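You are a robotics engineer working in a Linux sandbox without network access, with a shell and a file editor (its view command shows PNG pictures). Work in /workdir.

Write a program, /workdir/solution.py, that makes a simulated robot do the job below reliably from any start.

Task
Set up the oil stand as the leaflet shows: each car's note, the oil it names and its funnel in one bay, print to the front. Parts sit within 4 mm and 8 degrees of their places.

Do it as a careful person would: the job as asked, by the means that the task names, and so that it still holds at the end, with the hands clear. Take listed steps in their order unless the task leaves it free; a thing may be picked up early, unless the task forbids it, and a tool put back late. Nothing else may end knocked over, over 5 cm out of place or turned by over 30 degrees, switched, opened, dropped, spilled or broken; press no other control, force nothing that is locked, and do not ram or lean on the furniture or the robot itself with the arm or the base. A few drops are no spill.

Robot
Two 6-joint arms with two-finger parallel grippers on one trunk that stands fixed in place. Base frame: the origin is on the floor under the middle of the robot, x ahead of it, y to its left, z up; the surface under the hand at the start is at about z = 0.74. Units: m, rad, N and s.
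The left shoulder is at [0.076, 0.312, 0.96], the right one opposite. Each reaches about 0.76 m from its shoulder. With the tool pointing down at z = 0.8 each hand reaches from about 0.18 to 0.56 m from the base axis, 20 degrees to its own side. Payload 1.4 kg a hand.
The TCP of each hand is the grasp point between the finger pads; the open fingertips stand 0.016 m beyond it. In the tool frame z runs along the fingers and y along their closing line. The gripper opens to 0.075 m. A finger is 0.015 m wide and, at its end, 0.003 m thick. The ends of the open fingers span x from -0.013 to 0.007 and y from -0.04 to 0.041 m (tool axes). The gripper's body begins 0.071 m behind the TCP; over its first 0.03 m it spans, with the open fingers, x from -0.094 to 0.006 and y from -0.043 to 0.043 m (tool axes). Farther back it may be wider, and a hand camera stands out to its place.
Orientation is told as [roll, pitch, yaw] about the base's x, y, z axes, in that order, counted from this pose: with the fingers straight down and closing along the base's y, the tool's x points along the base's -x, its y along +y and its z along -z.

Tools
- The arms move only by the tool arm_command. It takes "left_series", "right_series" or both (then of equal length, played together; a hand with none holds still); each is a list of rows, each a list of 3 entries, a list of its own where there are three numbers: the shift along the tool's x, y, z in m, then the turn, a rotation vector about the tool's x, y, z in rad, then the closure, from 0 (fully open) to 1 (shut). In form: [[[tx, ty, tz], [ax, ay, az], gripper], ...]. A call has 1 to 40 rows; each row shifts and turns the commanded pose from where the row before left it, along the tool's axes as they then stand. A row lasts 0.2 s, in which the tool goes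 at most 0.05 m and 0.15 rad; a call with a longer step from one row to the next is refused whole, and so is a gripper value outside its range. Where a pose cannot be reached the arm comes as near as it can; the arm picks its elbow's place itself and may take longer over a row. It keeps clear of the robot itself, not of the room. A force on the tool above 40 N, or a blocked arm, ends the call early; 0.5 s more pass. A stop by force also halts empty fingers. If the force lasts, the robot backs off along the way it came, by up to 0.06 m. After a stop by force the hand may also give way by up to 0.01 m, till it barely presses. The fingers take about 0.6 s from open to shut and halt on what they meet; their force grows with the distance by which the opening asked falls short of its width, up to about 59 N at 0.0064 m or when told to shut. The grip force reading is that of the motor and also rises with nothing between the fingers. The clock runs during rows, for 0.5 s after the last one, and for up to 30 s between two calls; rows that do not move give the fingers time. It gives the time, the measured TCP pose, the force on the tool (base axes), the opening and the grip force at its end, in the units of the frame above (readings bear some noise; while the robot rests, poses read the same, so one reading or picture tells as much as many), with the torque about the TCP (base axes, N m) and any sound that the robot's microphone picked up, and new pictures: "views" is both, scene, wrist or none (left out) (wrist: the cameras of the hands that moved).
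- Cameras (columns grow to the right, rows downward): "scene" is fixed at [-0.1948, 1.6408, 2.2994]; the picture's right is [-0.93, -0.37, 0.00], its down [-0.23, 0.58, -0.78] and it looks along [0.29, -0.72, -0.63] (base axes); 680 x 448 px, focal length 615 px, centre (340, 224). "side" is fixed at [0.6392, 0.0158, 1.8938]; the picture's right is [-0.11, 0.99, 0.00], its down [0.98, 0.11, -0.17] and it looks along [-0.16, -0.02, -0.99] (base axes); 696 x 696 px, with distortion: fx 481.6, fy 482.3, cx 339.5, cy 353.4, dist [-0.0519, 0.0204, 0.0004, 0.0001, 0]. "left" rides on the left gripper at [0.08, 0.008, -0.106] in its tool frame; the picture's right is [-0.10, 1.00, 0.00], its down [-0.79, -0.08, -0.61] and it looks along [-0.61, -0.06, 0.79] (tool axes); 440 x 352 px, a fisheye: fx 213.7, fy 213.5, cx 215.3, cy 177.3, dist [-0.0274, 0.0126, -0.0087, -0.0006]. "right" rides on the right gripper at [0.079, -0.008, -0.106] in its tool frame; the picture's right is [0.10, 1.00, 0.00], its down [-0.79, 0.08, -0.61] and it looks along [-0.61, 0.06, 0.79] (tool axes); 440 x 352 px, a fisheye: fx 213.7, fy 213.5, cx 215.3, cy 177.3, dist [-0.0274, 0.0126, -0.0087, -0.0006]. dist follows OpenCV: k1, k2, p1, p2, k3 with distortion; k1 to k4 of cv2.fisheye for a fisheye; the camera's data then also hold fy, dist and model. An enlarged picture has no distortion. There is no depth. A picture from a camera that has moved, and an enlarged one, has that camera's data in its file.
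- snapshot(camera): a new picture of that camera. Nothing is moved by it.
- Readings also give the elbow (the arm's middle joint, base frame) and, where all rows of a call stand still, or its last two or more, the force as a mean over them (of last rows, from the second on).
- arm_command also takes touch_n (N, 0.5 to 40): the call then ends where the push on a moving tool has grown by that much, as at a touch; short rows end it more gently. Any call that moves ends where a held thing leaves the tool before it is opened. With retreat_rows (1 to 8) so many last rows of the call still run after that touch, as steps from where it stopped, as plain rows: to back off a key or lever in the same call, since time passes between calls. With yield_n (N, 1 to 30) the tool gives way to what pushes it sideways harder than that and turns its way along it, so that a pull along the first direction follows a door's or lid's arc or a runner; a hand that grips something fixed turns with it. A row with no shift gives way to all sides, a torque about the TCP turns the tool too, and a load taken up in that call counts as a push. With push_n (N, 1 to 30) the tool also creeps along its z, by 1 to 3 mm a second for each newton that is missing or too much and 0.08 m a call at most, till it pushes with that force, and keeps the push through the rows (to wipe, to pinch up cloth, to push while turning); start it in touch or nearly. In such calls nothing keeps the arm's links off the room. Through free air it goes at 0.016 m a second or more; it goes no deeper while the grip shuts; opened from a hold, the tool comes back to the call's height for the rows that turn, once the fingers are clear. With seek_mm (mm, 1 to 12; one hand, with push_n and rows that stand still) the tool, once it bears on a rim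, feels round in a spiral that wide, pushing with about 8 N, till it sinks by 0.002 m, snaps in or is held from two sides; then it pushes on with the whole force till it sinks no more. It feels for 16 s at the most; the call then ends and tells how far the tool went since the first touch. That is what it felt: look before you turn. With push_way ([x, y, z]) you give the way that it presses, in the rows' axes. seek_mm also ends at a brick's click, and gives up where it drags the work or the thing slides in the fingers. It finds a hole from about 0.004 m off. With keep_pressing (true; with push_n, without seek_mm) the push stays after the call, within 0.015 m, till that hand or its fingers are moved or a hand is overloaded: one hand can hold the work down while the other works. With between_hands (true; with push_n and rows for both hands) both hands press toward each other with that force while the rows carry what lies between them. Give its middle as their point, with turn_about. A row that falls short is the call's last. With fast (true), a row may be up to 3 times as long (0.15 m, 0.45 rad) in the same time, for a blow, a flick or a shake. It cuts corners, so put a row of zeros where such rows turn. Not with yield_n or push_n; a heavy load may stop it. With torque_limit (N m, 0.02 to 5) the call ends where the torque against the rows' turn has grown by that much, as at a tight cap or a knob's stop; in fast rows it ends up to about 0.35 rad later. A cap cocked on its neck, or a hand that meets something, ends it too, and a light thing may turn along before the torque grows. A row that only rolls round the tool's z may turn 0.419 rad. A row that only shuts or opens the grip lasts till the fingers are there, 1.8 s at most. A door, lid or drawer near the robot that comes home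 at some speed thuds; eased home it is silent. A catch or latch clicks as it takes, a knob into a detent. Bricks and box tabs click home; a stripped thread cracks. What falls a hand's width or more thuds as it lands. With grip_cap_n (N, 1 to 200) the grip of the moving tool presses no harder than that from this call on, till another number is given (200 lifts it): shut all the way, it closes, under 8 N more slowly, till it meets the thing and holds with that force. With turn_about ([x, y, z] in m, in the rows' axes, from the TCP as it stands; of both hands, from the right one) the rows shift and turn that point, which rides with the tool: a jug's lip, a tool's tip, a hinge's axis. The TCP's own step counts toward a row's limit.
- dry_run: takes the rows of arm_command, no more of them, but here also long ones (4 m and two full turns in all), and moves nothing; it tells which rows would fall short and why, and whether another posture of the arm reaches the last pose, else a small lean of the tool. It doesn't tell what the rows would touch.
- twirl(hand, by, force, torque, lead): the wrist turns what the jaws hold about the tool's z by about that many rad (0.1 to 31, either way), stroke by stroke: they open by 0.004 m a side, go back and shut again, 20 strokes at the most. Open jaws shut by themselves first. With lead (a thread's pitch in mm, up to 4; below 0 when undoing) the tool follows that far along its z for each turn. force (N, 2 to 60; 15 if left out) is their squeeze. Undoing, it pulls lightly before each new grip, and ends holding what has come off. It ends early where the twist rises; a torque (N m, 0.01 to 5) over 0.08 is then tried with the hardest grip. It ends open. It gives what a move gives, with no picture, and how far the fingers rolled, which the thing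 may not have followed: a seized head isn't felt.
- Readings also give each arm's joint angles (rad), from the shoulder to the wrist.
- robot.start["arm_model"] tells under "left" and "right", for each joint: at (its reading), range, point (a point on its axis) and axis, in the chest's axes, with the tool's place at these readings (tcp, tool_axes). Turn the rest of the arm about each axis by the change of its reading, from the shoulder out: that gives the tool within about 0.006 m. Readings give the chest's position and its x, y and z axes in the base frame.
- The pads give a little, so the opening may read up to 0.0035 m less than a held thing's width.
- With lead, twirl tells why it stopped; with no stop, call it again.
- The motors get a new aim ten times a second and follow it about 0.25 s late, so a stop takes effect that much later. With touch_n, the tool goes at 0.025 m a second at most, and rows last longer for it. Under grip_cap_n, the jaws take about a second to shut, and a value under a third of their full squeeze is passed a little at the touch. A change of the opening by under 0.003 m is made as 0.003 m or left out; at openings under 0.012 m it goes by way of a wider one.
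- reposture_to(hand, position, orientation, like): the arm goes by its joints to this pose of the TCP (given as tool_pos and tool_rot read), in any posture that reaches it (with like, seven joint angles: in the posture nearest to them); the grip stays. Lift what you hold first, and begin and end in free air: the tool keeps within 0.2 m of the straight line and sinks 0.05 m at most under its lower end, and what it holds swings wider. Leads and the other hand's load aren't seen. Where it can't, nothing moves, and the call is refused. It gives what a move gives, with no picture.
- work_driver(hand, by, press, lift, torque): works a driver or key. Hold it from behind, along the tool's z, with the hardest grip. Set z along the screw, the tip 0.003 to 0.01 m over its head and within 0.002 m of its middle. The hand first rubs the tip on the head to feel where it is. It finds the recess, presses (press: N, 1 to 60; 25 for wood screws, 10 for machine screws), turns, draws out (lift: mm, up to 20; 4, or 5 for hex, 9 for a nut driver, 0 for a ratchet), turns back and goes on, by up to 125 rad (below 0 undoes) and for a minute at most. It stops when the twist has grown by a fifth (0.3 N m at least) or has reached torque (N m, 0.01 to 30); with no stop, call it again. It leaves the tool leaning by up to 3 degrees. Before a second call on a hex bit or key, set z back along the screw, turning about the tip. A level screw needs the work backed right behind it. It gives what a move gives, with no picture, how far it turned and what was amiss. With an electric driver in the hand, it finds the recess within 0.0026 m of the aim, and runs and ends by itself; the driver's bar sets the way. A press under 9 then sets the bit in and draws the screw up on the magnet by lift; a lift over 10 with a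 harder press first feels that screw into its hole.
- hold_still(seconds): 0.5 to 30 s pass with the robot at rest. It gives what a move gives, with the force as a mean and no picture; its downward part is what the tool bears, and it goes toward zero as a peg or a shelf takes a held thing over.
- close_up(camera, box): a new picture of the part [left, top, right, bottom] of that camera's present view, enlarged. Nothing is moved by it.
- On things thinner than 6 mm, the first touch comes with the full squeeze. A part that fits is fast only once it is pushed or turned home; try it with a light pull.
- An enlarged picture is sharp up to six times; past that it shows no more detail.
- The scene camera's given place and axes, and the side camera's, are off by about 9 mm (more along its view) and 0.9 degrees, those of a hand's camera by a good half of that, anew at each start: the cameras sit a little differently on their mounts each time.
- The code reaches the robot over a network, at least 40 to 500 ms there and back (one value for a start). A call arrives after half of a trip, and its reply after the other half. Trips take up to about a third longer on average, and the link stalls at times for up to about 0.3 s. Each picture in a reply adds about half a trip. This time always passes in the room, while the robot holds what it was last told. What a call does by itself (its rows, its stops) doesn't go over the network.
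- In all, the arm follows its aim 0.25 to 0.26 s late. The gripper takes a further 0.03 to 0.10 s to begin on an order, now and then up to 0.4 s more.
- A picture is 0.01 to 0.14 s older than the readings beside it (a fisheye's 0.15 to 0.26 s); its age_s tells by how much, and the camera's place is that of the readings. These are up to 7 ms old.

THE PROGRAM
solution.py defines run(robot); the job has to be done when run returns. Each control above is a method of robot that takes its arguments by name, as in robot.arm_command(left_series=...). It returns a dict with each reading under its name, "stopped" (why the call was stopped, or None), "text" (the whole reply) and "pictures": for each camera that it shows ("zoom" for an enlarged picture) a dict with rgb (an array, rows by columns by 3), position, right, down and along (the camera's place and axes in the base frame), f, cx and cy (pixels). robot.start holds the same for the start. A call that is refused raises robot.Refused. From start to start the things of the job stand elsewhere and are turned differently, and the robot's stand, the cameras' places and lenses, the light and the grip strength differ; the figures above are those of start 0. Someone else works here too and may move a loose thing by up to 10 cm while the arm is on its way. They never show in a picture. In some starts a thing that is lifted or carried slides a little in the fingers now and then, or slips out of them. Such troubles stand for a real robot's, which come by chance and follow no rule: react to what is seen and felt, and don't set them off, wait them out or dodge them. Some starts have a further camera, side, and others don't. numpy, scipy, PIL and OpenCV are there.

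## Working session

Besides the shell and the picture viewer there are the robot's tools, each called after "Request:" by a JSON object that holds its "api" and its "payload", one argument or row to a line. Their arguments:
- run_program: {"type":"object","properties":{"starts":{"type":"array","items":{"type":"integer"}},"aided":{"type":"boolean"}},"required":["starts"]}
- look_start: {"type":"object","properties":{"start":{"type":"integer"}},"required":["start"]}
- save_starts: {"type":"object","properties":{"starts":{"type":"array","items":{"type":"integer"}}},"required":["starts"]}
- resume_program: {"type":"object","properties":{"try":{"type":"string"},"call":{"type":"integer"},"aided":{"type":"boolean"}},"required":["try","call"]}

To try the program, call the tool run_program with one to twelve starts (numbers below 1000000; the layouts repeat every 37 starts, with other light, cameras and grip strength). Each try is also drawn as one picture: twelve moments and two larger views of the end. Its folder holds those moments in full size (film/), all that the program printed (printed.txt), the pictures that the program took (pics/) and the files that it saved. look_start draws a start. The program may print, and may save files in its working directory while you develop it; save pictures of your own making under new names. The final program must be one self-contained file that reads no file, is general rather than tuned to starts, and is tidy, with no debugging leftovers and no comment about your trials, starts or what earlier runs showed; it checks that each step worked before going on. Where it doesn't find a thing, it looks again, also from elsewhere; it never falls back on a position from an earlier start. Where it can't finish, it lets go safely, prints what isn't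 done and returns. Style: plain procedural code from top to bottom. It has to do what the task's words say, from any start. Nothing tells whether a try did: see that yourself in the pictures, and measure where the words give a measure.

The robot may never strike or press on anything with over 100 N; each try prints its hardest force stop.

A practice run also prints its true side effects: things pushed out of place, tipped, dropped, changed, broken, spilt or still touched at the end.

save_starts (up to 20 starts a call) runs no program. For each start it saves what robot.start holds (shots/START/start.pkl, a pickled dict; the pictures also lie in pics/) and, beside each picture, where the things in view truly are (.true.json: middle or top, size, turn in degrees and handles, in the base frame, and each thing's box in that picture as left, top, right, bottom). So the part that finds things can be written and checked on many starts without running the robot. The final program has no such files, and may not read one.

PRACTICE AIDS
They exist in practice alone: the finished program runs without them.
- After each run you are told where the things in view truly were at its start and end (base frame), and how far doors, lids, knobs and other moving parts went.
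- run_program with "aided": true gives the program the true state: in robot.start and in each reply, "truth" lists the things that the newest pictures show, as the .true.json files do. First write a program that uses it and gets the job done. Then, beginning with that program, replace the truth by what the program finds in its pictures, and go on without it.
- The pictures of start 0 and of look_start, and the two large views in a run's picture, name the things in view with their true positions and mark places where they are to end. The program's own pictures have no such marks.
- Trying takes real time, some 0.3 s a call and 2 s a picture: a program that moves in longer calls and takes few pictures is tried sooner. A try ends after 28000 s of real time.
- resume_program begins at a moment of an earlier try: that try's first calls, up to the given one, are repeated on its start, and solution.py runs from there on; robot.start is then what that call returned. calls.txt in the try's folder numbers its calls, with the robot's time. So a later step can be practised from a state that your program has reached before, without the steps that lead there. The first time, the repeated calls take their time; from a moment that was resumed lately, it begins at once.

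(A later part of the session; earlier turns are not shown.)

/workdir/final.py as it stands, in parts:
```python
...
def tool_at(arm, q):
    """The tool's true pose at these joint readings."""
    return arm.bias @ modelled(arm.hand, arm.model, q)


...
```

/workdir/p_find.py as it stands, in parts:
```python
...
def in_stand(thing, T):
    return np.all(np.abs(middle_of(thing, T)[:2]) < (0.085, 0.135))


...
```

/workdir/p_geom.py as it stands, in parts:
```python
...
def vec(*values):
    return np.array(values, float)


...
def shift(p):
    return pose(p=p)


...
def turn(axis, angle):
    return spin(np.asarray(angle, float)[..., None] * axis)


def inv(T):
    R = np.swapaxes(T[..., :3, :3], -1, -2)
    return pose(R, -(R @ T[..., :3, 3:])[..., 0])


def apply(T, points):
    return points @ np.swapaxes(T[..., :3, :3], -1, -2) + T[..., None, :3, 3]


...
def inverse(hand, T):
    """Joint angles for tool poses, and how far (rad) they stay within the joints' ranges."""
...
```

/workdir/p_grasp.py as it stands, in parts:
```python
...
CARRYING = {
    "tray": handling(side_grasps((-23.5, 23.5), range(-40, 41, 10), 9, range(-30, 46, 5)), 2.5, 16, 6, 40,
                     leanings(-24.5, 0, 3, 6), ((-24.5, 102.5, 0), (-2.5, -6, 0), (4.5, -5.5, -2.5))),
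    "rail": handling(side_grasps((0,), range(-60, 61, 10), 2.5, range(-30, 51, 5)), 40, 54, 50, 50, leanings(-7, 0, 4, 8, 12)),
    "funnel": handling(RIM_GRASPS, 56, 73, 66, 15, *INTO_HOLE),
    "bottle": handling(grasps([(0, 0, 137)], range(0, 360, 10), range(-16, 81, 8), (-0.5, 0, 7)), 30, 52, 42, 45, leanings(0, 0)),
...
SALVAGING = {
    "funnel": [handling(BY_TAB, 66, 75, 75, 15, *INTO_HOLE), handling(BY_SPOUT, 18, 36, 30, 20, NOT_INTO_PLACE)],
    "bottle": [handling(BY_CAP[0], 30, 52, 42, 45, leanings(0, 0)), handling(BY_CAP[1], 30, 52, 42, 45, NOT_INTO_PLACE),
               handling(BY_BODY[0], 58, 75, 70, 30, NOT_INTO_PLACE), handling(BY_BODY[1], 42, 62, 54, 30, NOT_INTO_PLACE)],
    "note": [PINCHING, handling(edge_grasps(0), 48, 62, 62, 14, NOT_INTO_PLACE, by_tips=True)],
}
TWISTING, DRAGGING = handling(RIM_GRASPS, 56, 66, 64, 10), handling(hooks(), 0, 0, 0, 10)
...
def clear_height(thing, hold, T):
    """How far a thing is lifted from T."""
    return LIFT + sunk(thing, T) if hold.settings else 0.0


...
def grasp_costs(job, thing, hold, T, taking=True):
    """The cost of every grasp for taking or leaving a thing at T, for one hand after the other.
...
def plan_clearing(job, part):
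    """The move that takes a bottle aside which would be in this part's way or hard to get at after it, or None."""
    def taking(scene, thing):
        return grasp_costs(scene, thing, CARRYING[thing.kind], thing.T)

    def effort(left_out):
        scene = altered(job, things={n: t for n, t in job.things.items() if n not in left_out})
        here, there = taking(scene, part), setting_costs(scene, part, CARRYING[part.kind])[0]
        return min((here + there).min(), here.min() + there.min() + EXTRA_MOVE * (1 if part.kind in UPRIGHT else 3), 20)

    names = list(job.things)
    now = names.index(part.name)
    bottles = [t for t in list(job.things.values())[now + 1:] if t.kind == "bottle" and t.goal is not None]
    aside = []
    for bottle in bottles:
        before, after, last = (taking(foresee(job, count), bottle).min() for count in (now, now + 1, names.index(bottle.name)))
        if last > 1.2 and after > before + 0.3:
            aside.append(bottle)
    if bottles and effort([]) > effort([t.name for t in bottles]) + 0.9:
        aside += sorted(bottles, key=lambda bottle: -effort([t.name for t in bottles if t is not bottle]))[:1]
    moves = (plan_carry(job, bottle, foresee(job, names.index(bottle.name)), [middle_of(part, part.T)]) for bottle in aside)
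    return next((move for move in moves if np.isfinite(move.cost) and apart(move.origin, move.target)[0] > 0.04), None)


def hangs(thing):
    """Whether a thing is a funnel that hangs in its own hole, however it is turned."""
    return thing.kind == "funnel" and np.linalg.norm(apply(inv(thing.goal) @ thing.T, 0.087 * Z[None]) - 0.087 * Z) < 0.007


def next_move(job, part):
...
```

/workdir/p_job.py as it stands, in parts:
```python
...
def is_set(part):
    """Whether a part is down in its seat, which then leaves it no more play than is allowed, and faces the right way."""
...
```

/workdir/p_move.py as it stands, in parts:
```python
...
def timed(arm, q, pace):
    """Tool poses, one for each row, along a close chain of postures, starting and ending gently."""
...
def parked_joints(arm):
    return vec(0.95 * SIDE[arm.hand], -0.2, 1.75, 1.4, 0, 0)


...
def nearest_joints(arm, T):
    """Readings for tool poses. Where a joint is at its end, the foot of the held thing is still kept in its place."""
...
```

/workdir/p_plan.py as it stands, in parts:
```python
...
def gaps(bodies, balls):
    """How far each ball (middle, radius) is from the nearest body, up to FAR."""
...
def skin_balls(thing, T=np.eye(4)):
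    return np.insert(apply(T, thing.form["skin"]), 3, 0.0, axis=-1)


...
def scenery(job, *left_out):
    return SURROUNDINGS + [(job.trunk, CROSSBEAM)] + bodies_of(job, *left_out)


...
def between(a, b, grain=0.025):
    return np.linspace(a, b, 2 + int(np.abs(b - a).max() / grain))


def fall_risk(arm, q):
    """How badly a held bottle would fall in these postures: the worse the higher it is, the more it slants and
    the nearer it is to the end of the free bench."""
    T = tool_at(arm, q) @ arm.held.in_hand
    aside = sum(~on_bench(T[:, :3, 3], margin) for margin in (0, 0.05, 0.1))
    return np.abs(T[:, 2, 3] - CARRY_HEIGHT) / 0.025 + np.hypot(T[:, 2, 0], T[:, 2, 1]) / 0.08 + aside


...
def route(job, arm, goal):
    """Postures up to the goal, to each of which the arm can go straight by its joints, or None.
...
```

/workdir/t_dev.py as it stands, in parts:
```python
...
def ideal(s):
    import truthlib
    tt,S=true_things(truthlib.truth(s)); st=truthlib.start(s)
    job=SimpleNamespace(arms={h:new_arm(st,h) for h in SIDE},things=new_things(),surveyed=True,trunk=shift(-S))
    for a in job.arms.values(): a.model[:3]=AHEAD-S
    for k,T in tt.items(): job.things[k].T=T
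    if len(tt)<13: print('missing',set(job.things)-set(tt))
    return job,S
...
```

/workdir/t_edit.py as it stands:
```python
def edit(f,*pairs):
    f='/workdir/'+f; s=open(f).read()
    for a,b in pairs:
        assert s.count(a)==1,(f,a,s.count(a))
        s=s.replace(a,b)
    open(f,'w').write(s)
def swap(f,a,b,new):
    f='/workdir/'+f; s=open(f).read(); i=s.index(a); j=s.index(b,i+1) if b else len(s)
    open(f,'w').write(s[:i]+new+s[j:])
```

Request:
{"api": "run_program", "payload": {
  "starts": [302,66,60,69],
  "aided": true
}}

```text
start 302: the program ran to its end; ended at 960 s after 317 calls; force stops 0; side effects: none; picture: runs/043_start302/film.png
truly, at the start (base frame, m): drip tray middle [0.41, 0.113, 0.749], turned -89.0 degrees; funnel rail middle [0.32, 0.067, 0.746], turned -87.0 degrees; orange oil note middle [0.51, 0.265, 0.768], turned -90.0 degrees; small grey oil bottle middle [0.668, 0.08, 0.813], turned -47.0 degrees; small orange funnel middle [0.545, -0.182, 0.76], turned 33.0 degrees; blue oil note middle [0.468, 0.265, 0.768], turned -90.0 degrees; small blue oil bottle middle [0.658, 0.255, 0.813], turned 36.0 degrees; small blue funnel middle [0.63, -0.182, 0.76], turned 33.0 degrees; green oil note middle [0.552, 0.265, 0.768], turned -90.0 degrees; small green oil bottle middle [0.74, -0.279, 0.813], turned -49.0 degrees; small green funnel middle [0.45, -0.182, 0.76], turned 147.0 degrees; measuring glass middle [0.32, -0.396, 0.782], turned -90.0 degrees; measuring glass middle [0.385, -0.396, 0.782], turned -90.0 degrees; measuring glass middle [0.32, -0.328, 0.782], turned -90.0 degrees; measuring glass middle [0.385, -0.328, 0.782], turned -90.0 degrees; yellow timer middle [0.383, -0.515,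 0.766], turned -90.0 degrees
truly, at the end (base frame, m): drip tray middle [0.586, 0.049, 0.759], turned -90.0 degrees; funnel rail middle [0.585, 0.05, 0.854], turned -90.0 degrees; orange oil note middle [0.51, 0.265, 0.768], turned -90.0 degrees; small grey oil bottle middle [0.686, -0.006, 0.761], turned -140.0 degrees; small orange funnel middle [0.585, 0.123, 0.845], turned -89.0 degrees; blue oil note middle [0.468, 0.265, 0.768], turned -90.0 degrees; small blue oil bottle middle [0.658, 0.255, 0.813], turned 36.0 degrees; small blue funnel middle [0.585, 0.045, 0.845], turned -90.0 degrees; green oil note middle [0.552, 0.265, 0.768], turned -90.0 degrees; small green oil bottle middle [0.74, -0.279, 0.813], turned -49.0 degrees; small green funnel middle [0.585, -0.033, 0.845], turned -90.0 degrees; measuring glass middle [0.32, -0.396, 0.782], turned -90.0 degrees; measuring glass middle [0.32, -0.328, 0.782], turned -90.0 degrees; dial thermometer middle [0.387, -0.609, 0.791], turned -90.0 degrees; measuring glass middle [0.385, -0.396, 0.782], turned -90.0 degrees; yellow timer middle [0.383, -0.515, 0.766], turned -90.0 degrees
 105. ] yaw -90 tilt 1
293   829 find      orange funnel m 0.81/0.81/172 at [ 48.9  73.6 106.5] r [-1.2  1.9 -1.9] true [ 49.5  73.  105. ] yaw -89 tilt 2
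296   844 find      orange funnel m 0.68/0.77/235 at [ 49.   73.2 106.2] r [-0.8  1.7 -0.9] true [ 49.5  73.  105. ] yaw -89 tilt 2
296   844 find      blue funnel   m 0.71/0.86/206 at [ 50.3  -4.5 105.2] r [-0.   0.1  0.2] true [ 49.5  -5.  105. ] yaw -90 tilt 0
296   844 find      green funnel  m 0.78/0.80/212 at [ 50.  -82.8 105.2] r [-0.9  0.8 -1.4] true [ 49.5 -83.  105. ] yaw -90 tilt 1
299   862 find      green funnel  m 0.69/0.79/274 at [ 50.  -82.8 105.1] r [-0.8  1.1 -1.8] true [ 49.5 -83.  105. ] yaw -90 tilt 1
PLAN call 299 grey bottle set w30 cost inf left yaw -0 lean -16 y 0 to [-10.5  78.   10.4   0.    0.    0. ]
299   862 find      grey bottle   m 0.00/0.00/0 at [151.7 -56.1  21.5] r [ 39.3  83.2 -38.2] true [150.5 -56.   21. ] yaw -140 tilt 90
301   868 find      grey bottle   m 0.52/0.63/131 at [150.8 -55.7  21.3] r [ 38.6  85.3 -38.5] true [150.5 -56.   21. ] yaw -140 tilt 90
304   885 find      grey bottle   m 0.53/0.61/314 at [150.8 -56.7  22.6] r [ 38.7  84.4 -39. ] true [150.5 -56.   21. ] yaw -140 tilt 90
SETBACK call 304 the grey bottle could not be set
PLAN call 304 grey bottle set w30 cost inf left yaw -0 lean -16 y 0 to [-10.5  78.   10.4   0.    0.    0. ]
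304   885 find      grey bottle   m 0.00/0.00/0 at [150.8 -56.8  22.6] r [ 38.6  84.4 -39. ] true [150.5 -56.   21. ] yaw -140 tilt 90
307   904 find      grey bottle   m 0.55/0.55/163 at [149.9 -57.9  21.7] r [ 38.3  85.2 -37.3] true [150.5 -56.   21. ] yaw -140 tilt 90
310   915 find      grey bottle   m 0.52/0.54/363 at [151.6 -56.5  20.6] r [ 38.9  83.7 -38.9] true [150.5 -56.   21. ] yaw -140 tilt 90
SETBACK call 310 the grey bottle could not be set
PLAN call 310 grey bottle set w30 cost inf left yaw -0 lean -16 y 0 to [-10.5  78.   10.4   0.    0.    0. ]
310   915 find      grey bottle   m 0.00/0.00/0 at [151.7 -56.5  21.1] r [ 39.   83.7 -38.9] true [150.5 -56.   21. ] yaw -140 tilt 90
313   934 find      grey bottle   m 0.44/0.52/142 at [149.5 -57.9  22.9] r [ 38.3  84.7 -38. ] true [150.5 -56.   21. ] yaw -140 tilt 90
316   952 find      grey bottle   m 0.52/0.54/352 at [151.3 -56.   21.2] r [ 39.   83.5 -38.2] true [150.5 -56.   21. ] yaw -140 tilt 90
SETBACK call 316 the grey bottle could not be set
Not done: grey bottle, blue bottle, green bottle, orange note, blue note, green note
CPU 148 CLOCK 960 CALLS 317

start 66: the program ran to its end; ended at 2045 s after 703 calls; force stops 0; side effects: none; picture: runs/043_start66/film.png
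truly, at the start (base frame, m): drip tray middle [0.304, 0.093, 0.749], turned -91.0 degrees; funnel rail middle [0.217, -0.102, 0.746], turned -95.0 degrees; orange oil note middle [0.41, 0.265, 0.768], turned -90.0 degrees; small grey oil bottle middle [0.544, 0.298, 0.813], turned 120.0 degrees; small orange funnel middle [0.445, -0.182, 0.76], turned 33.0 degrees; blue oil note middle [0.368, 0.265, 0.768], turned -90.0 degrees; small blue oil bottle middle [0.569, 0.074, 0.813], turned 148.0 degrees; small blue funnel middle [0.53, -0.182, 0.76], turned 33.0 degrees; green oil note middle [0.452, 0.265, 0.768], turned -90.0 degrees; small green oil bottle middle [0.663, -0.243, 0.813], turned 85.0 degrees; small green funnel middle [0.35, -0.182, 0.76], turned 147.0 degrees; spray bottle middle [0.509, 0.62, 1.083], turned -70.0 degrees; spray bottle trigger middle [0.496, 0.654, 1.173], turned to -0.0 degrees (shut 0.0, open 20.0); measuring glass middle [0.285, -0.328, 0.782], turned -90.0 degrees; measuring glass middle [0.22, -0.328, 0.782], turned -90.0 degrees; orange flow cup middle [0.359, -0.328, 0.771], turned -90.0 degrees
truly, at the end (base frame, m): drip tray middle [0.485, 0.051, 0.759], turned -90.0 degrees; funnel rail middle [0.485, 0.05, 0.854], turned -90.0 degrees; orange oil note middle [0.373, 0.128, 0.774], turned -90.0 degrees; small grey oil bottle middle [0.424, 0.128, 0.823], turned -89.0 degrees; small orange funnel middle [0.485, 0.123, 0.845], turned -91.0 degrees; blue oil note middle [0.373, 0.05, 0.774], turned -90.0 degrees; small blue oil bottle middle [0.425, 0.05, 0.823], turned -89.0 degrees; small blue funnel middle [0.485, 0.045, 0.845], turned -92.0 degrees; green oil note middle [0.373, -0.028, 0.774], turned -90.0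 degrees; small green oil bottle middle [0.425, -0.027, 0.823], turned -89.0 degrees; small green funnel middle [0.485, -0.033, 0.845], turned -90.0 degrees; dial thermometer middle [0.287, -0.609, 0.791], turned -90.0 degrees; measuring glass middle [0.22, -0.396, 0.782], turned -90.0 degrees; measuring glass middle [0.285, -0.396, 0.782], turned -90.0 degrees; yellow timer middle [0.283, -0.515, 0.766], turned -90.0 degrees; measuring glass middle [0.22, -0.328, 0.782], turned -90.0 degrees
truly, parts that move: spray bottle trigger turns from 0 (shut) to 20 (open) degrees: -0 at the start, -0 to -0 on the way, -0 at the end
nd      blue note     m 0.11/0.94/70 at [-63.6  -0.3  34.4] r [ 0.  -0.  -0.1] true [-62.5  -0.   34. ] yaw -90 tilt 6
678  1970 find      blue note     m 0.40/0.79/115 at [-61.6  -0.2  34. ] r [ 0.1 -4.8 -0. ] true [-62.5  -0.   34. ] yaw -90 tilt 6
678  1970 find      green note    m 0.62/0.92/71 at [-61.6 -77.9  34.3] r [ 0.  -4.8 -0.3] true [-62.5 -78.   34. ] yaw -90 tilt 6
PLAN call 678 orange funnel twist w56 cost 0.2 left yaw -45 lean 30 y -3 to [49.5 78.  33.   0.   0.   0. ]
682  1984 pre-grasp orange funnel m 0.74/0.84/98 at [ 48.6  72.9 104.8] r [-0.1 -0.2 -0.3] true [ 48.5  73.  105. ] yaw -92 tilt 0
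685  1990 gripped   orange funnel miss [-1.1  0.5 -2.7] [0.2 0.7 0.2] w 52.9 F [-1.   1.4 -0.6] g 8
687  1991 in hand   orange funnel m 0.59/0.81/78 at [ 50.5  73.6 107.4] r [ 1.1 -1.2 -0.9] d [-0.6 -0.   0.3 -1.3 -0.2  1.6] stand 0.70 true [ 50.5  73.  108. ] yaw -92 tilt 1
689  1994 bottom    orange funnel miss [-0.1 -0.  -0.3] [-0.2 -0.2 -0.1] w 52.9 F [-0.5  0.5  0.7] g 8
693  1998 find      orange funnel m 0.48/0.79/103 at [ 49.2  73.6 104.8] r [-0.2 -0.2  0.7] true [ 49.5  73.  105. ] yaw -91 tilt 0
699  2022 find      orange funnel m 0.68/0.75/89 at [ 50.9  72.5 104. ] r [-0.2 -0.4 -1. ] true [ 49.5  73.  105. ] yaw -91 tilt 0
699  2022 find      blue funnel   m 0.57/0.76/96 at [ 48.1  -5.9 104.6] r [ 0.1  2.  -2.9] true [ 49.5  -5.  105. ] yaw -92 tilt 0
699  2022 find      green funnel  m 0.48/0.84/79 at [ 50.3 -83.9 104. ] r [ 1.9 -0.   0.7] true [ 49.5 -83.  105. ] yaw -90 tilt 2
699  2022 find      grey bottle   m 0.35/0.52/235 at [-10.9  78.3  82.7] r [ 0.  -0.7  1.3] true [-11.5  78.   83. ] yaw -89 tilt 0
702  2037 find      grey bottle   m 0.43/0.53/413 at [-10.5  78.4  82.8] r [ 0.2 -1.  -1.1] true [-11.5  78.   83. ] yaw -89 tilt 0
702  2037 find      blue bottle   m 0.62/0.69/240 at [-9.9  0.3 83.1] r [ 0.3 -1.5  0.3] true [-10.5  -0.   83. ] yaw -89 tilt 0
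702  2037 find      green bottle  m 0.62/0.64/239 at [ -9.3 -77.6  82.8] r [-0.1 -1.6 -0. ] true [-10.5 -77.   83. ] yaw -89 tilt 0
702  2037 find      orange note   m 0.79/0.79/122 at [-61.4  79.2  32.3] r [-0.  -4.6  0.2] true [-62.5  78.   34. ] yaw -90 tilt 6
702  2037 find      blue note     m 0.73/0.73/124 at [-61.8   0.4  33.5] r [-0.1 -4.8 -0.1] true [-62.5  -0.   34. ] yaw -90 tilt 6
702  2037 find      green note    m 0.72/0.72/122 at [-61.9 -78.6  33.2] r [ 0.1 -4.8 -0.1] true [-62.5 -78.   34. ] yaw -90 tilt 6
The oil stand is set up.
CPU 425 CLOCK 2045 CALLS 703

start 60: the program ran to its end; ended at 2111 s after 669 calls; force stops 0; side effects: none; picture: runs/043_start60/film.png
truly, at the start (base frame, m): drip tray middle [0.402, 0.105, 0.749], turned -80.0 degrees; funnel rail middle [0.312, 0.039, 0.746], turned -89.0 degrees; orange oil note middle [0.51, 0.315, 0.768], turned -90.0 degrees; small grey oil bottle middle [0.4, 0.268, 0.813], turned 145.0 degrees; small orange funnel middle [0.545, -0.132, 0.76], turned 33.0 degrees; blue oil note middle [0.468, 0.315, 0.768], turned -90.0 degrees; small blue oil bottle middle [0.658, 0.36, 0.813], turned -75.0 degrees; small blue funnel middle [0.63, -0.132, 0.76], turned 33.0 degrees; green oil note middle [0.552, 0.315, 0.768], turned -90.0 degrees; small green oil bottle middle [0.677, 0.147, 0.813], turned -79.0 degrees; small green funnel middle [0.45, -0.132, 0.76], turned 147.0 degrees; measuring glass middle [0.32, -0.346, 0.782], turned -90.0 degrees; dial thermometer middle [0.387, -0.559, 0.791], turned -90.0 degrees; measuring glass middle [0.385, -0.346, 0.782], turned -90.0 degrees; yellow timer middle [0.383, -0.465, 0.766], turned -90.0 degrees; measuring glass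 middle [0.32, -0.278, 0.782], turned -90.0 degrees
truly, at the end (base frame, m): drip tray middle [0.585, 0.101, 0.759], turned -90.0 degrees; funnel rail middle [0.585, 0.1, 0.854], turned -90.0 degrees; orange oil note middle [0.473, 0.178, 0.774], turned -90.0 degrees; small grey oil bottle middle [0.526, 0.177, 0.823], turned -90.0 degrees; small orange funnel middle [0.585, 0.174, 0.845], turned -87.0 degrees; blue oil note middle [0.473, 0.1, 0.774], turned -90.0 degrees; small blue oil bottle middle [0.526, 0.101, 0.823], turned -90.0 degrees; small blue funnel middle [0.585, 0.095, 0.845], turned -87.0 degrees; green oil note middle [0.473, 0.022, 0.774], turned -90.0 degrees; small green oil bottle middle [0.524, 0.022, 0.823], turned -91.0 degrees; small green funnel middle [0.585, 0.017, 0.845], turned -89.0 degrees; dial thermometer middle [0.387, -0.559, 0.791], turned -90.0 degrees; measuring glass middle [0.32, -0.346, 0.782], turned -90.0 degrees; cup bridge middle [0.313, -0.55, 0.745], turned -90.0 degrees; yellow timer middle [0.383, -0.465, 0.766], turned -90.0 degrees; measuring glass middle [0.385, -0.346, 0.782], turned -90.0 degrees
stand 0.76 true [-65.5 -82.   56. ] yaw -89 tilt 11
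644  2027 watched   green note    m 0.76/0.76/149 at [-66.1 -80.8  56.5] r [10.4 -6.3  0.8] d [ 0.2  0.2 -0.4 -0.2 -1.5 -0.3] stand 0.76 true [-65.5 -82.   56. ] yaw -89 tilt 11
648  2035 hover     green note    miss [-0.3  0.3  0.5] [0.2 0.1 0.1] w 0.8 F [ 0.4  0.1 -0.4] g 57
649  2037 down 1    green note    miss [ 0.7 -1.7  2.2] [ 0.   0.3 -0. ] w 0.8 F [ 0.1 -0.1  1. ] g 57
650  2041 bottom    green note    miss [-0.3  1.1  0.1] [0.5 0.3 0.2] w 0.8 F [-1.7 -1.1  0.7] g 57
651  2042 in hand   green note    m 0.03/0.98/8 at [-62.8 -76.7  34.9] r [ 0.2 -6.1  0.3] d [-0.2 -0.  -0.1 -0.2  0.2  0. ] stand 0.78 true [-62.5 -78.   35. ] yaw -90 tilt 6
652  2044 watched   green note    m 0.16/0.57/56 at [-62.8 -77.1  35. ] r [ 0.2 -6.1  0.2] d [ 0.1 -0.1 -0.3 -0.2  0.2  0. ] stand 0.78 true [-62.5 -78.   35. ] yaw -90 tilt 7
657  2051 find      green note    m 0.64/0.69/113 at [-62.8 -78.5  34.8] r [ 0.  -5.8  0.1] true [-62.5 -78.   34. ] yaw -90 tilt 6
663  2083 find      orange funnel m 0.41/0.67/101 at [ 47.9  72.2 106.8] r [0.9 0.3 2.7] true [ 49.5  74.  105. ] yaw -87 tilt 1
663  2083 find      blue funnel   m 0.49/0.77/84 at [ 48.4  -4.9 105.3] r [-0.   1.2  2.4] true [ 49.5  -5.  105. ] yaw -87 tilt 1
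663  2083 find      green funnel  m 0.86/0.87/115 at [ 48.4 -82.9 106.5] r [ 0.5 -1.1  1.1] true [ 49.5 -83.  105. ] yaw -89 tilt 1
663  2083 find      grey bottle   m 0.33/0.49/218 at [-9.4 76.8 84.3] r [ 0.3 -1.1  2.6] true [-9.5 77.  83. ] yaw -90 tilt 0
666  2099 find      grey bottle   m 0.44/0.49/322 at [-9.4 76.6 82.9] r [-0.9 -0.8  2.5] true [-9.5 77.  83. ] yaw -90 tilt 0
666  2099 find      blue bottle   m 0.51/0.53/232 at [-10.4   0.3  84.4] r [ 0.6 -0.8  0.1] true [-9.5  1.  83. ] yaw -90 tilt 0
666  2099 find      green bottle  m 0.51/0.56/170 at [-11.5 -77.4  84.4] r [ 0.7 -1.5  0.7] true [-11.5 -78.   83. ] yaw -91 tilt 0
666  2099 find      orange note   m 0.25/0.53/83 at [-64.3  77.8  34.4] r [ 0.  -6.8 -0. ] true [-62.5  78.   34. ] yaw -90 tilt 6
668  2106 find      orange note   m 0.59/0.69/175 at [-63.6  78.5  36.3] r [-0.1 -5.3  0.3] true [-62.5  78.   34. ] yaw -90 tilt 6
668  2106 find      blue note     m 0.40/0.53/78 at [-62.2  -0.3  34.5] r [ 0.1 -5.2  0.1] true [-62.5   0.   34. ] yaw -90 tilt 6
668  2106 find      green note    m 0.53/0.53/71 at [-62.3 -78.1  34.3] r [ 0.  -5.3  0. ] true [-62.5 -78.   34. ] yaw -90 tilt 6
The oil stand is set up.
CPU 419 CLOCK 2111 CALLS 669

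start 69: the program ran to its end; ended at 1171 s after 351 calls; force stops 0; side effects: none; picture: runs/043_start69/film.png
truly, at the start (base frame, m): drip tray middle [0.393, 0.02, 0.749], turned -92.0 degrees; funnel rail middle [0.311, -0.005, 0.746], turned -98.0 degrees; orange oil note middle [0.51, 0.265, 0.768], turned -90.0 degrees; small grey oil bottle middle [0.388, 0.24, 0.813], turned -134.0 degrees; small orange funnel middle [0.545, -0.182, 0.76], turned 33.0 degrees; blue oil note middle [0.468, 0.265, 0.768], turned -90.0 degrees; small blue oil bottle middle [0.67, 0.062, 0.813], turned -116.0 degrees; small blue funnel middle [0.63, -0.182, 0.76], turned 33.0 degrees; green oil note middle [0.552, 0.265, 0.768], turned -90.0 degrees; small green oil bottle middle [0.711, -0.315, 0.813], turned -139.0 degrees; small green funnel middle [0.45, -0.182, 0.76], turned 147.0 degrees; measuring glass middle [0.32, -0.328, 0.782], turned -90.0 degrees; measuring glass middle [0.385, -0.328, 0.782], turned -90.0 degrees; spray bottle middle [0.609, 0.62, 1.083], turned -70.0 degrees; orange flow cup middle [0.459, -0.328, 0.771], turned -90.0 degrees; measuring glass middle [0.32, -0.396, 0.782], turned -90.0 degrees
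truly, at the end (base frame, m): drip tray middle [0.584, 0.05, 0.759], turned -90.0 degrees; funnel rail middle [0.585, 0.05, 0.854], turned -90.0 degrees; orange oil note middle [0.51, 0.265, 0.768], turned -90.0 degrees; small grey oil bottle middle [0.525, 0.127, 0.823], turned -89.0 degrees; small orange funnel middle [0.585, 0.123, 0.845], turned -90.0 degrees; blue oil note middle [0.468, 0.265, 0.768], turned -90.0 degrees; small blue oil bottle middle [0.709, -0.076, 0.761], turned -161.0 degrees; small blue funnel middle [0.585, 0.045, 0.845], turned -93.0 degrees; green oil note middle [0.552, 0.265, 0.768], turned -90.0 degrees; small green oil bottle middle [0.504, -0.133, 0.761], turned -123.0 degrees; small green funnel middle [0.585, -0.033, 0.845], turned -91.0 degrees; measuring glass middle [0.32, -0.396, 0.782], turned -90.0 degrees; measuring glass middle [0.32, -0.328, 0.782], turned -90.0 degrees; dial thermometer middle [0.387, -0.609, 0.791], turned -90.0 degrees; measuring glass middle [0.385, -0.396, 0.782], turned -90.0 degrees; yellow timer middle [0.383, -0.515, 0.766], turned -90.0 degrees
truly, parts that move: spray bottle trigger turns from 0 (shut) to 20 (open) degrees: -0 at the start, -0 to -0 on the way, -0 at the end
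-10.   78.7 123.7] r [-0.4 -0.4 -0.2] d [-0.1  0.1 -0.6  0.4 -0.4  0.2] stand 0.82 true [ -9.5  79.  123. ] yaw -89 tilt 1
   STOP forced drop call 323 grey bottle from [ -3.8  76.4 121. ] width 0.0
SETBACK call 323 the held thing left the tool
328  1040 find      grey bottle   m 0.43/0.52/177 at [-11.2  77.2  83.4] r [ 0.  -0.   0.2] true [-10.5  77.   83. ] yaw -89 tilt 0
330  1045 find      grey bottle   m 0.59/0.59/284 at [-10.4  77.5  83.2] r [ 0.2 -0.9  1.5] true [-10.5  77.   83. ] yaw -89 tilt 0
332  1056 find      grey bottle   m 0.50/0.58/379 at [-10.8  77.6  83.2] r [ 0.3 -0.5  1.3] true [-10.5  77.   83. ] yaw -89 tilt 0
PLAN call 332 blue bottle set w30 cost inf left yaw -0 lean -16 y 0 to [-10.5   0.   10.4   0.    0.    0. ]
332  1056 find      blue bottle   m 0.00/0.00/0 at [ 173.4 -126.5   21.5] r [ 56.   76.8 -54.4] true [ 173.5 -126.    21. ] yaw -161 tilt 90
335  1081 find      blue bottle   m 0.58/0.58/195 at [ 174.7 -125.1   20.1] r [ 53.9  78.6 -55.4] true [ 173.5 -126.    21. ] yaw -161 tilt 90
338  1096 find      blue bottle   m 0.65/0.65/397 at [ 174.6 -126.1   21. ] r [ 54.7  77.6 -54.6] true [ 173.5 -126.    21. ] yaw -161 tilt 90
SETBACK call 338 the blue bottle could not be set
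PLAN call 338 blue bottle set w30 cost inf left yaw -0 lean -16 y 0 to [-10.5   0.   10.4   0.    0.    0. ]
338  1096 find      blue bottle   m 0.00/0.00/0 at [ 174.6 -126.1   21.1] r [ 54.6  77.7 -54.8] true [ 173.5 -126.    21. ] yaw -161 tilt 90
341  1115 find      blue bottle   m 0.65/0.65/191 at [ 172.7 -127.4   21.3] r [ 54.3  78.4 -55.3] true [ 173.5 -126.    21. ] yaw -161 tilt 90
344  1130 find      blue bottle   m 0.65/0.65/342 at [ 173.7 -126.8   20.9] r [ 55.   78.2 -54.5] true [ 173.5 -126.    21. ] yaw -161 tilt 90
SETBACK call 344 the blue bottle could not be set
PLAN call 344 blue bottle set w30 cost inf left yaw -0 lean -16 y 0 to [-10.5   0.   10.4   0.    0.    0. ]
344  1130 find      blue bottle   m 0.00/0.00/0 at [ 173.6 -126.8   21.5] r [ 55.   78.2 -54.5] true [ 173.5 -126.    21. ] yaw -161 tilt 90
347  1147 find      blue bottle   m 0.63/0.63/188 at [ 173.7 -126.1   20.2] r [ 55.   77.9 -54.8] true [ 173.5 -126.    21. ] yaw -161 tilt 90
350  1163 find      blue bottle   m 0.67/0.67/401 at [ 174.3 -126.4   20.6] r [ 55.4  77.4 -53.8] true [ 173.5 -126.    21. ] yaw -161 tilt 90
SETBACK call 350 the blue bottle could not be set
Not done: blue bottle, green bottle, orange note, blue note, green note
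CPU 245 CLOCK 1171 CALLS 351
```

```bash
cd /workdir; for n in 302 66 60 69; do echo "== $n"; ./pr 043_start$n 'PLAN.*bottle|STOP|MOVED|Error' | head -40; done
```

```text
== 302
PLAN drops {'grey bottle': [22], 'blue bottle': [24], 'green bottle': [15]}
PLAN call 83 grey bottle stop w30 cost 4.1 left yaw -40 lean 56 y -5 to [-145 -15 0 0 0 -30.]
 STOP forced drop call 96 grey bottle from [48.2 -55.5 258.8] width 0.0
MOVED 106 oil stand leaflet [295.5 -8 133.] -88.0 at 94 -> [308.5 -7 133.] -87.0 0
PLAN call 299 grey bottle set w30 cost inf left yaw -0 lean -16 y 0 to [-10.5 78 10.4 0 0 0.]
PLAN call 304 grey bottle set w30 cost inf left yaw -0 lean -16 y 0 to [-10.5 78 10.4 0 0 0.]
PLAN call 310 grey bottle set w30 cost inf left yaw -0 lean -16 y 0 to [-10.5 78 10.4 0 0 0.]
== 66
PLAN drops {'grey bottle': [35], 'blue bottle': [16], 'green bottle': [10]}
MOVED 141 small blue funnel [94.5 -232 20.] 33.0 at 140 -> [94.5 -232 20.] 27.0 81
PLAN call 270 grey bottle set w30 cost 2.8 left yaw -110 lean -8 y 2 to [-10.5 78 10.4 0 0 0.]
 STOP forced drop call 283 grey bottle from [-25.9 109 134.5] width 0.0
PLAN call 292 grey bottle set w30 cost inf left yaw -0 lean -16 y 0 to [-10.5 78 10.4 0 0 0.]
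PLAN call 298 grey bottle stop w30 cost 8.2 left yaw 110 lean 80 y 8 to [-228 95.8 29 -29.6 110.4 -110.4]
PLAN call 335 grey bottle set w30 cost 1.9 right yaw 70 lean 80 y 8 to [-10.5 78 10.4 0 0 0.]
MOVED 343 small grey oil bottle [-190.5 34 29.] -40.0 at 342 -> [-190.5 34 29.] 27.0 90
PLAN call 370 blue bottle set w30 cost 1.2 left yaw 40 lean 32 y 3 to [-10.5 0 10.4 0 0 0.]
PLAN call 387 blue bottle set w30 cost 2.2 left yaw 30 lean 40 y 3 to [-10.5 0 10.4 0 0 0.]
PLAN call 395 blue bottle set w30 cost 2.8 left yaw 50 lean 32 y 3 to [-10.5 0 10.4 0 0 0.]
 STOP forced drop call 407 blue bottle from [180.6 55.2 287.1] width 0.0
PLAN call 425 blue bottle stop w30 cost 4.4 right yaw 180 lean 64 y 0 to [-145 -15 0 -0 -0 -90.]
PLAN call 463 blue bottle set w30 cost 0.4 left yaw -10 lean 24 y -1 to [-10.5 0 10.4 0 0 0.]
PLAN call 486 green bottle stop w30 cost 3.8 right yaw 180 lean 48 y 0 to [-190 -15 0 0 0 -60.]
 STOP forced drop call 498 green bottle from [223.7 -316.5 125.9] width 0.0
PLAN call 508 green bottle stop w30 cost 3.8 right yaw -150 lean 40 y -3 to [-190 -15 0 -0 -0 -90.]
PLAN call 535 green bottle set w30 cost 0.4 left yaw -20 lean 24 y -1 to [-10.5 -78 10.4 0 0 0.]
== 60
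PLAN drops {'grey bottle': [35], 'blue bottle': [25], 'green bottle': [29]}
PLAN call 77 green bottle stop w30 cost 4.3 left yaw -70 lean 56 y -7 to [-145 -15 0 0 0 0.]
 STOP forced drop call 87 green bottle from [-8.2 -32.1 239.5] width 0.0
MOVED 206 small green funnel [-85.5 -232 20.] 147.0 at 205 -> [-86.5 -232 21.] 143.0 81
PLAN call 252 grey bottle set w30 cost 0.5 left yaw 40 lean 32 y 3 to [-10.5 78 10.4 0 0 0.]
 STOP forced drop call 264 grey bottle from [-87.1 140.9 118.6] width 0.0
PLAN call 273 grey bottle set w30 cost 0.6 left yaw -0 lean 24 y 0 to [-10.5 78 10.4 0 0 0.]
PLAN call 300 blue bottle set w30 cost 0.5 left yaw -10 lean 40 y -1 to [-10.5 0 10.4 0 0 0.]
MOVED 310 small green oil bottle [-160.5 86 21.] -136.0 at 309 -> [-165.5 80 21.] -130.0 90
 STOP forced drop call 311 blue bottle from [8.5 178.4 191.5] width 0.0
PLAN call 322 green bottle stop w30 cost 4.4 left yaw 15 lean -45 y -2 to [-190 -15 0 0 0 60.]
PLAN call 331 green bottle stop w30 cost 4.6 left yaw 15 lean -60 y -2 to [-190 -15 0 0 0 60.]
PLAN call 354 blue bottle stop w30 cost 5.1 left yaw 120 lean -45 y -6 to [-190 75 0 0 0 -30.]
PLAN call 381 blue bottle set w30 cost 0.4 left yaw -50 lean 32 y -3 to [-10.5 0 10.4 0 0 0.]
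PLAN call 407 green bottle set w30 cost 0.5 left yaw -40 lean 32 y -3 to [-10.5 -78 10.4 0 0 0.]
 STOP call 442 stopped in row 5 (left hand): the held thing left the tool; the commanded pose is now the measured one
 STOP forced flip 449
 STOP call 549 stopped in row 5 (left hand): the held thing left the tool; the commanded pose is now the measured one
 STOP forced flip 556
 STOP call 565 stopped in row 1 (left hand): the held thing left the tool; the commanded pose is now the measured one
MOVED 568 green oil note [-6.5 219 15.] -90.0 at 567 -> [-5.5 208 15.] -90.0 90
== 69
PLAN drops {'grey bottle': [34], 'blue bottle': [15], 'green bottle': [32]}
PLAN call 85 blue bottle stop w30 cost 4.1 left yaw 20 lean 56 y 2 to [-145 -15 0 0 0 -30.]
MOVED 96 oil stand leaflet [299.5 3 133.] -90.0 at 95 -> [303.5 3 133.] -89.0 0
 STOP forced drop call 97 blue bottle from [116 -41.6 236.8] width 0.0
MOVED 121 small orange funnel [9.5 -232 20.] 33.0 at 120 -> [9.5 -232 20.] 28.0 81
PLAN call 158 green bottle stop w30 cost 3.9 right yaw 50 lean 48 y 5 to [-190 -15 0 0 0 30.]
MOVED 168 small blue funnel [94.5 -232 20.] 33.0 at 167 -> [167.5 -263 14.] -22.0 81
 STOP forced drop call 169 green bottle from [74.3 -200.3 150.2] width 0.0
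PLAN call 311 grey bottle set w30 cost 0.3 left yaw -10 lean 24 y -1 to [-10.5 78 10.4 0 0 0.]
 STOP forced drop call 323 grey bottle from [-3.8 76.4 121.] width 0.0
PLAN call 332 blue bottle set w30 cost inf left yaw -0 lean -16 y 0 to [-10.5 0 10.4 0 0 0.]
PLAN call 338 blue bottle set w30 cost inf left yaw -0 lean -16 y 0 to [-10.5 0 10.4 0 0 0.]
PLAN call 344 blue bottle set w30 cost inf left yaw -0 lean -16 y 0 to [-10.5 0 10.4 0 0 0.]
```

```bash
cd /workdir && cat > t36.py <<'E'
s=int(sys.argv[1]); job,S=ideal(s); job.searching=False; print(S,sys.argv[2:])
for n,t in job.things.items():
    if t.kind in sys.argv[2:]: t.T=t.goal
    elif t.kind=='bottle' and t.goal is not None: t.T=None
for a in job.arms.values(): a.q=parked_joints(a)
t=job.things['green bottle']; t.fallen=True
ways=[CARRYING['bottle'],*SALVAGING['bottle']]
rng=np.random.default_rng(0)
ys=np.arange(.24,-.2,-.06)
print('     '+' '.join('%4.0f'%(y*1e3) for y in ys))
for x in (.16,.14,.12):
    row=''
    for y in ys:
        n=ok=0
        for ang in np.arange(24)*np.pi/12+rng.uniform(0,.7):
            R=turn(Z,ang)@t.rests[rng.choice([1,2,1,2,3,4])]
            T=shift((vec(x,y,0)-apply(R,vec(0,0,.073)[None])[0])*(1,1,0))@R
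            if gaps(scenery(job,t)[1:],skin_balls(t,T)).min()<0 or n>8: continue
            t.T=T; n+=1; ok+=any(np.isfinite(grasp_costs(job,t,h,T)).any() for h in ways[::-1])
        row+='  %d/%d'%(ok,n) if n else '    .'
    print('%4.0f'%(x*1e3)+row,flush=True)
E
(./mk t36.py 6 tray; ./mk t36.py 6 tray rail;  ./mk t36.py 6 tray rail funnel) > o35.txt 2>&1 & (./mk t36.py 1 tray; ./mk t36.py 1 tray rail;  ./mk t36.py 1 tray rail funnel) > o36.txt 2>&1; wait; cat o35.txt o36.txt
```

```text
[0.54 0.05 0.74] ['tray']
      240  180  120   60    0  -60 -120 -180
 160  1/1  5/6  3/8  2/5  2/8  3/8  4/5  1/6
 140  4/9  6/9  7/9  5/9  0/7  6/8  4/8  0/5
 120  6/9  6/9  4/7  2/8  0/4  2/5  0/5    .
[0.54 0.05 0.74] ['tray', 'rail']
      240  180  120   60    0  -60 -120 -180
 160  1/1  4/6  2/8  2/5  0/8  0/8  3/5  1/6
 140  4/9  6/9  4/9  1/9  0/7  1/8  2/8  0/5
 120  6/9  5/9  3/7  2/8  0/4  1/5  0/5    .
[0.54 0.05 0.74] ['tray', 'rail', 'funnel']
      240  180  120   60    0  -60 -120 -180
 160  1/1  1/6  2/8  0/5  0/8  0/8  3/5  3/6
 140  3/9  6/9  4/9  0/9  0/7  0/8  2/9  7/9
 120  6/9  5/9  3/7  0/8  0/4  0/5  5/9  6/9
[0.44 0.05 0.74] ['tray']
      240  180  120   60    0  -60 -120 -180
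 160  1/1  6/6  7/8  5/5  8/8  8/8  5/5  6/6
 140  9/9  9/9  9/9  9/9  7/7  8/8  8/8  5/5
 120  8/9  9/9  7/7  7/8  4/4  5/5  4/5    .
[0.44 0.05 0.74] ['tray', 'rail']
      240  180  120   60    0  -60 -120 -180
 160  1/1  5/6  7/8  5/5  8/8  7/8  5/5  6/6
 140  7/9  8/9  8/9  6/9  5/7  6/8  5/8  4/5
 120  7/9  8/9  6/7  5/8  0/4  2/5  4/5    .
[0.44 0.05 0.74] ['tray', 'rail', 'funnel']
      240  180  120   60    0  -60 -120 -180
 160  1/1  4/6  5/8  5/5  6/8  6/8  4/5  6/6
 140  7/9  7/9  8/9  5/9  3/7  4/8  4/9  8/9
 120  7/9  8/9  5/7  5/8  0/4  2/5  7/9  8/9
```

```bash
cd /workdir && cat > t4e.py <<'E'
from t_edit import *
edit('p_grasp.py',('''    """The move that takes a bottle aside which would be in this part's way or hard to get at after it, or None."""
''','''    """The move that takes a bottle aside before this part, or None.

    That is one that has fallen, or would have to be lifted over the rail, or would be in the part's way or hard to get at after it."""
'''),
('''    aside = []
    for bottle in bottles:
''','''    aside = []
    for bottle in bottles:
        behind = bottle.T[0, 3] > 0 and abs(bottle.T[1, 3]) < 0.15
'''),
('''        if last > 1.2 and after > before + 0.3:
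''','''        fallen = bottle.T[2, 2] < 0.95 or in_stand(bottle, bottle.T)
        if fallen or behind and part.kind == "rail" or last > 1.2 and after > before + 0.3:
'''))
E
python t4e.py
cat > t38.py <<'E'
for s in map(int,sys.argv[1:]):
    job,S=ideal(s); job.searching=False; job.move=None; out=[]; t0=time.time(); tot=0
    for a in job.arms.values(): a.q=parked_joints(a)
    for part in [t for t in job.things.values() if t.goal is not None and t.kind!='note']:
        for _ in range(7):
            if is_set(part) or hangs(part): part.T=part.goal; break
            m=next_move(job,part); t=m.thing
            d='%s%s %s %.1f'%(t.name if t.kind in('bottle',) else t.name.split()[0][:2]+t.kind[0],'*' if m.hold is DRAGGING else '',m.arm.hand[0],m.cost)
            if not np.isfinite(m.cost): out.append(d+' BAD'); part.T=part.goal; break
            if t.kind in('bottle','rail') and m.hold is not DRAGGING:
                arm=m.arm; hold=m.hold; arm.held=t; t.in_hand=inv(m.grasp); arm.width=hold.width
                arm.q=nearest_joints(arm,shift(clear_height(t,hold,t.T)*Z)@t.T@m.grasp); goal=nearest_joints(arm,shift(clear_height(t,hold,m.target)*Z)@m.target@m.grasp)
                r=route(job,arm,goal)
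                if r is None: d+=' NOROUTE'
                else:
                    T=np.concatenate([timed(arm,between(a,b),.6) for a,b in zip([arm.q,*r],r)]); q=inverse(arm.hand,T)[0]; B=tool_at(arm,q)@t.in_hand
                    d+=' h%.0f'%(B[:,2,3].max()*1e3)
                    if t.kind=='bottle': k=fall_risk(arm,q).sum(); tot+=k; d+=' r%.0f'%k
                arm.held=None; arm.q=parked_joints(arm); arm.width=.075
                if not in_stand(t,m.target): d+=' ->%s'%(m.target[:2,3]*1e3).round().astype(int)
            out.append(d); t.T=m.target
    print(s,'moves',len(out),'risk %.0f'%tot,'%.0fs'%(time.time()-t0),'\n   ',' | '.join(out),flush=True)
E
./mk t38.py 6 2 14 19 24 0 > o35.txt 2>&1 & ./mk t38.py 32 23 7 15 27 29 > o36.txt 2>&1; wait; cat o35.txt o36.txt
```

```text
Still running in the background as job /tmp/bash_jobs.1000/e0fd1440a12d (pid 14028).
```

```bash
cd /workdir && cat o35.txt o36.txt
```

```text
6 moves 15 risk 131 101s 
    drt l 1.6 | grey bottle l 4.1 h61 r24 ->[-145 -105] | fur l 1.9 h169 | fur l 2.0 h148 | fur l 2.0 h148 | fur l 2.0 h148 | fur l 2.0 h148 | fur l 2.0 h148 | orf r 2.3 | blf r 3.0 | grf r 3.4 | grey bottle l 0.4 h50 r10 | blue bottle l 3.8 h92 r56 ->[-190  -15] | blue bottle l 0.4 h50 r8 | green bottle r 0.9 h50 r33
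2 moves 10 risk 166 109s 
    drt r 1.4 | grey bottle r 3.9 h66 r57 ->[-145   75] | blue bottle r 4.2 h64 r43 ->[-235  120] | fur r 0.8 h169 | orf r 2.1 | blf r 2.0 | grf r 1.5 | grey bottle l 0.4 h51 r12 | blue bottle r 0.4 h52 r21 | green bottle r 0.8 h51 r34
14 moves 11 risk 147 112s 
    drt r 1.6 | grey bottle r 4.4 h64 r34 ->[-145 -105] | blue bottle l 4.2 h65 r34 ->[-235 -150] | fur l 0.7 h245 | orf r 2.1 | green bottle r 3.6 h78 r46 ->[-190  -15] | blf r 2.0 | grf r 1.5 | grey bottle l 0.4 h56 r11 | blue bottle l 0.4 h59 r14 | green bottle r 0.4 h50 r8
19 moves 17 risk 344 172s 
    blue bottle l 4.0 h35 r12 ->[-190  165] | blue bottle l 4.0 h23 r14 ->[-145  165] | drt r 3.3 | drt l inf BAD | grey bottle l 4.3 h59 r37 ->[-145   75] | green bottle r 5.0 h187 r231 ->[-235  165] | fur* r 2.9 | fur l 2.8 h172 | fur l 2.0 h148 | fur l 2.0 h148 | fur l 2.0 h148 | orf r 2.2 | blf r 3.0 | grf r 3.4 | grey bottle l 0.4 h53 r8 | blue bottle l 0.4 h51 r11 | green bottle r 0.6 h50 r31
32 moves 15 risk 73 96s 
    drt l 2.3 | drt l inf BAD | blue bottle l 4.1 h61 r24 ->[-145   75] | fur l 2.6 h152 | fur l 2.0 h148 | fur l 2.0 h148 | fur l 2.0 h148 | fur l 2.0 h148 | fur l 2.0 h148 | orf r 2.2 | blf r 3.4 | grf r 3.4 | grey bottle l 0.4 h50 r15 | blue bottle l 0.4 h61 r10 | green bottle r 0.7 h59 r24
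23 moves 14 risk 325 120s 
    drt l 2.0 | green bottle l 4.0 h58 r26 ->[-145   75] | fur l 1.7 h178 | fur l 1.9 h148 | fur l 1.9 h148 | fur l 1.9 h148 | fur l 1.9 h148 | fur l 1.9 h148 | orf r 2.3 | blf r 3.4 | grf r 3.6 | grey bottle l 0.6 h52 r20 | blue bottle l 0.5 h212 r267 | green bottle l 0.5 h50 r12
7 moves 11 risk 120 128s 
    drt l 0.6 | grey bottle l 4.0 h53 r28 ->[-145 -105] | green bottle r 4.2 h65 r37 ->[-145 -195] | fur* r 0.9 | fur r 0.5 h162 | orf r 2.1 | blf r 1.4 | grf r 2.1 | grey bottle l 0.4 h52 r18 | blue bottle l 0.8 h50 r26 | green bottle r 0.4 h51 r11
15 moves 10 risk 94 143s 
    drt l 0.9 | grey bottle l 4.3 h55 r19 ->[-145   75] | green bottle r 4.5 h55 r24 ->[-145 -150] | fur l 0.6 h231 | orf r 2.1 | blf r 1.9 | grf r 1.7 | grey bottle l 0.5 h51 r15 | blue bottle l 0.7 h52 r24 | green bottle r 0.4 h50 r12
```

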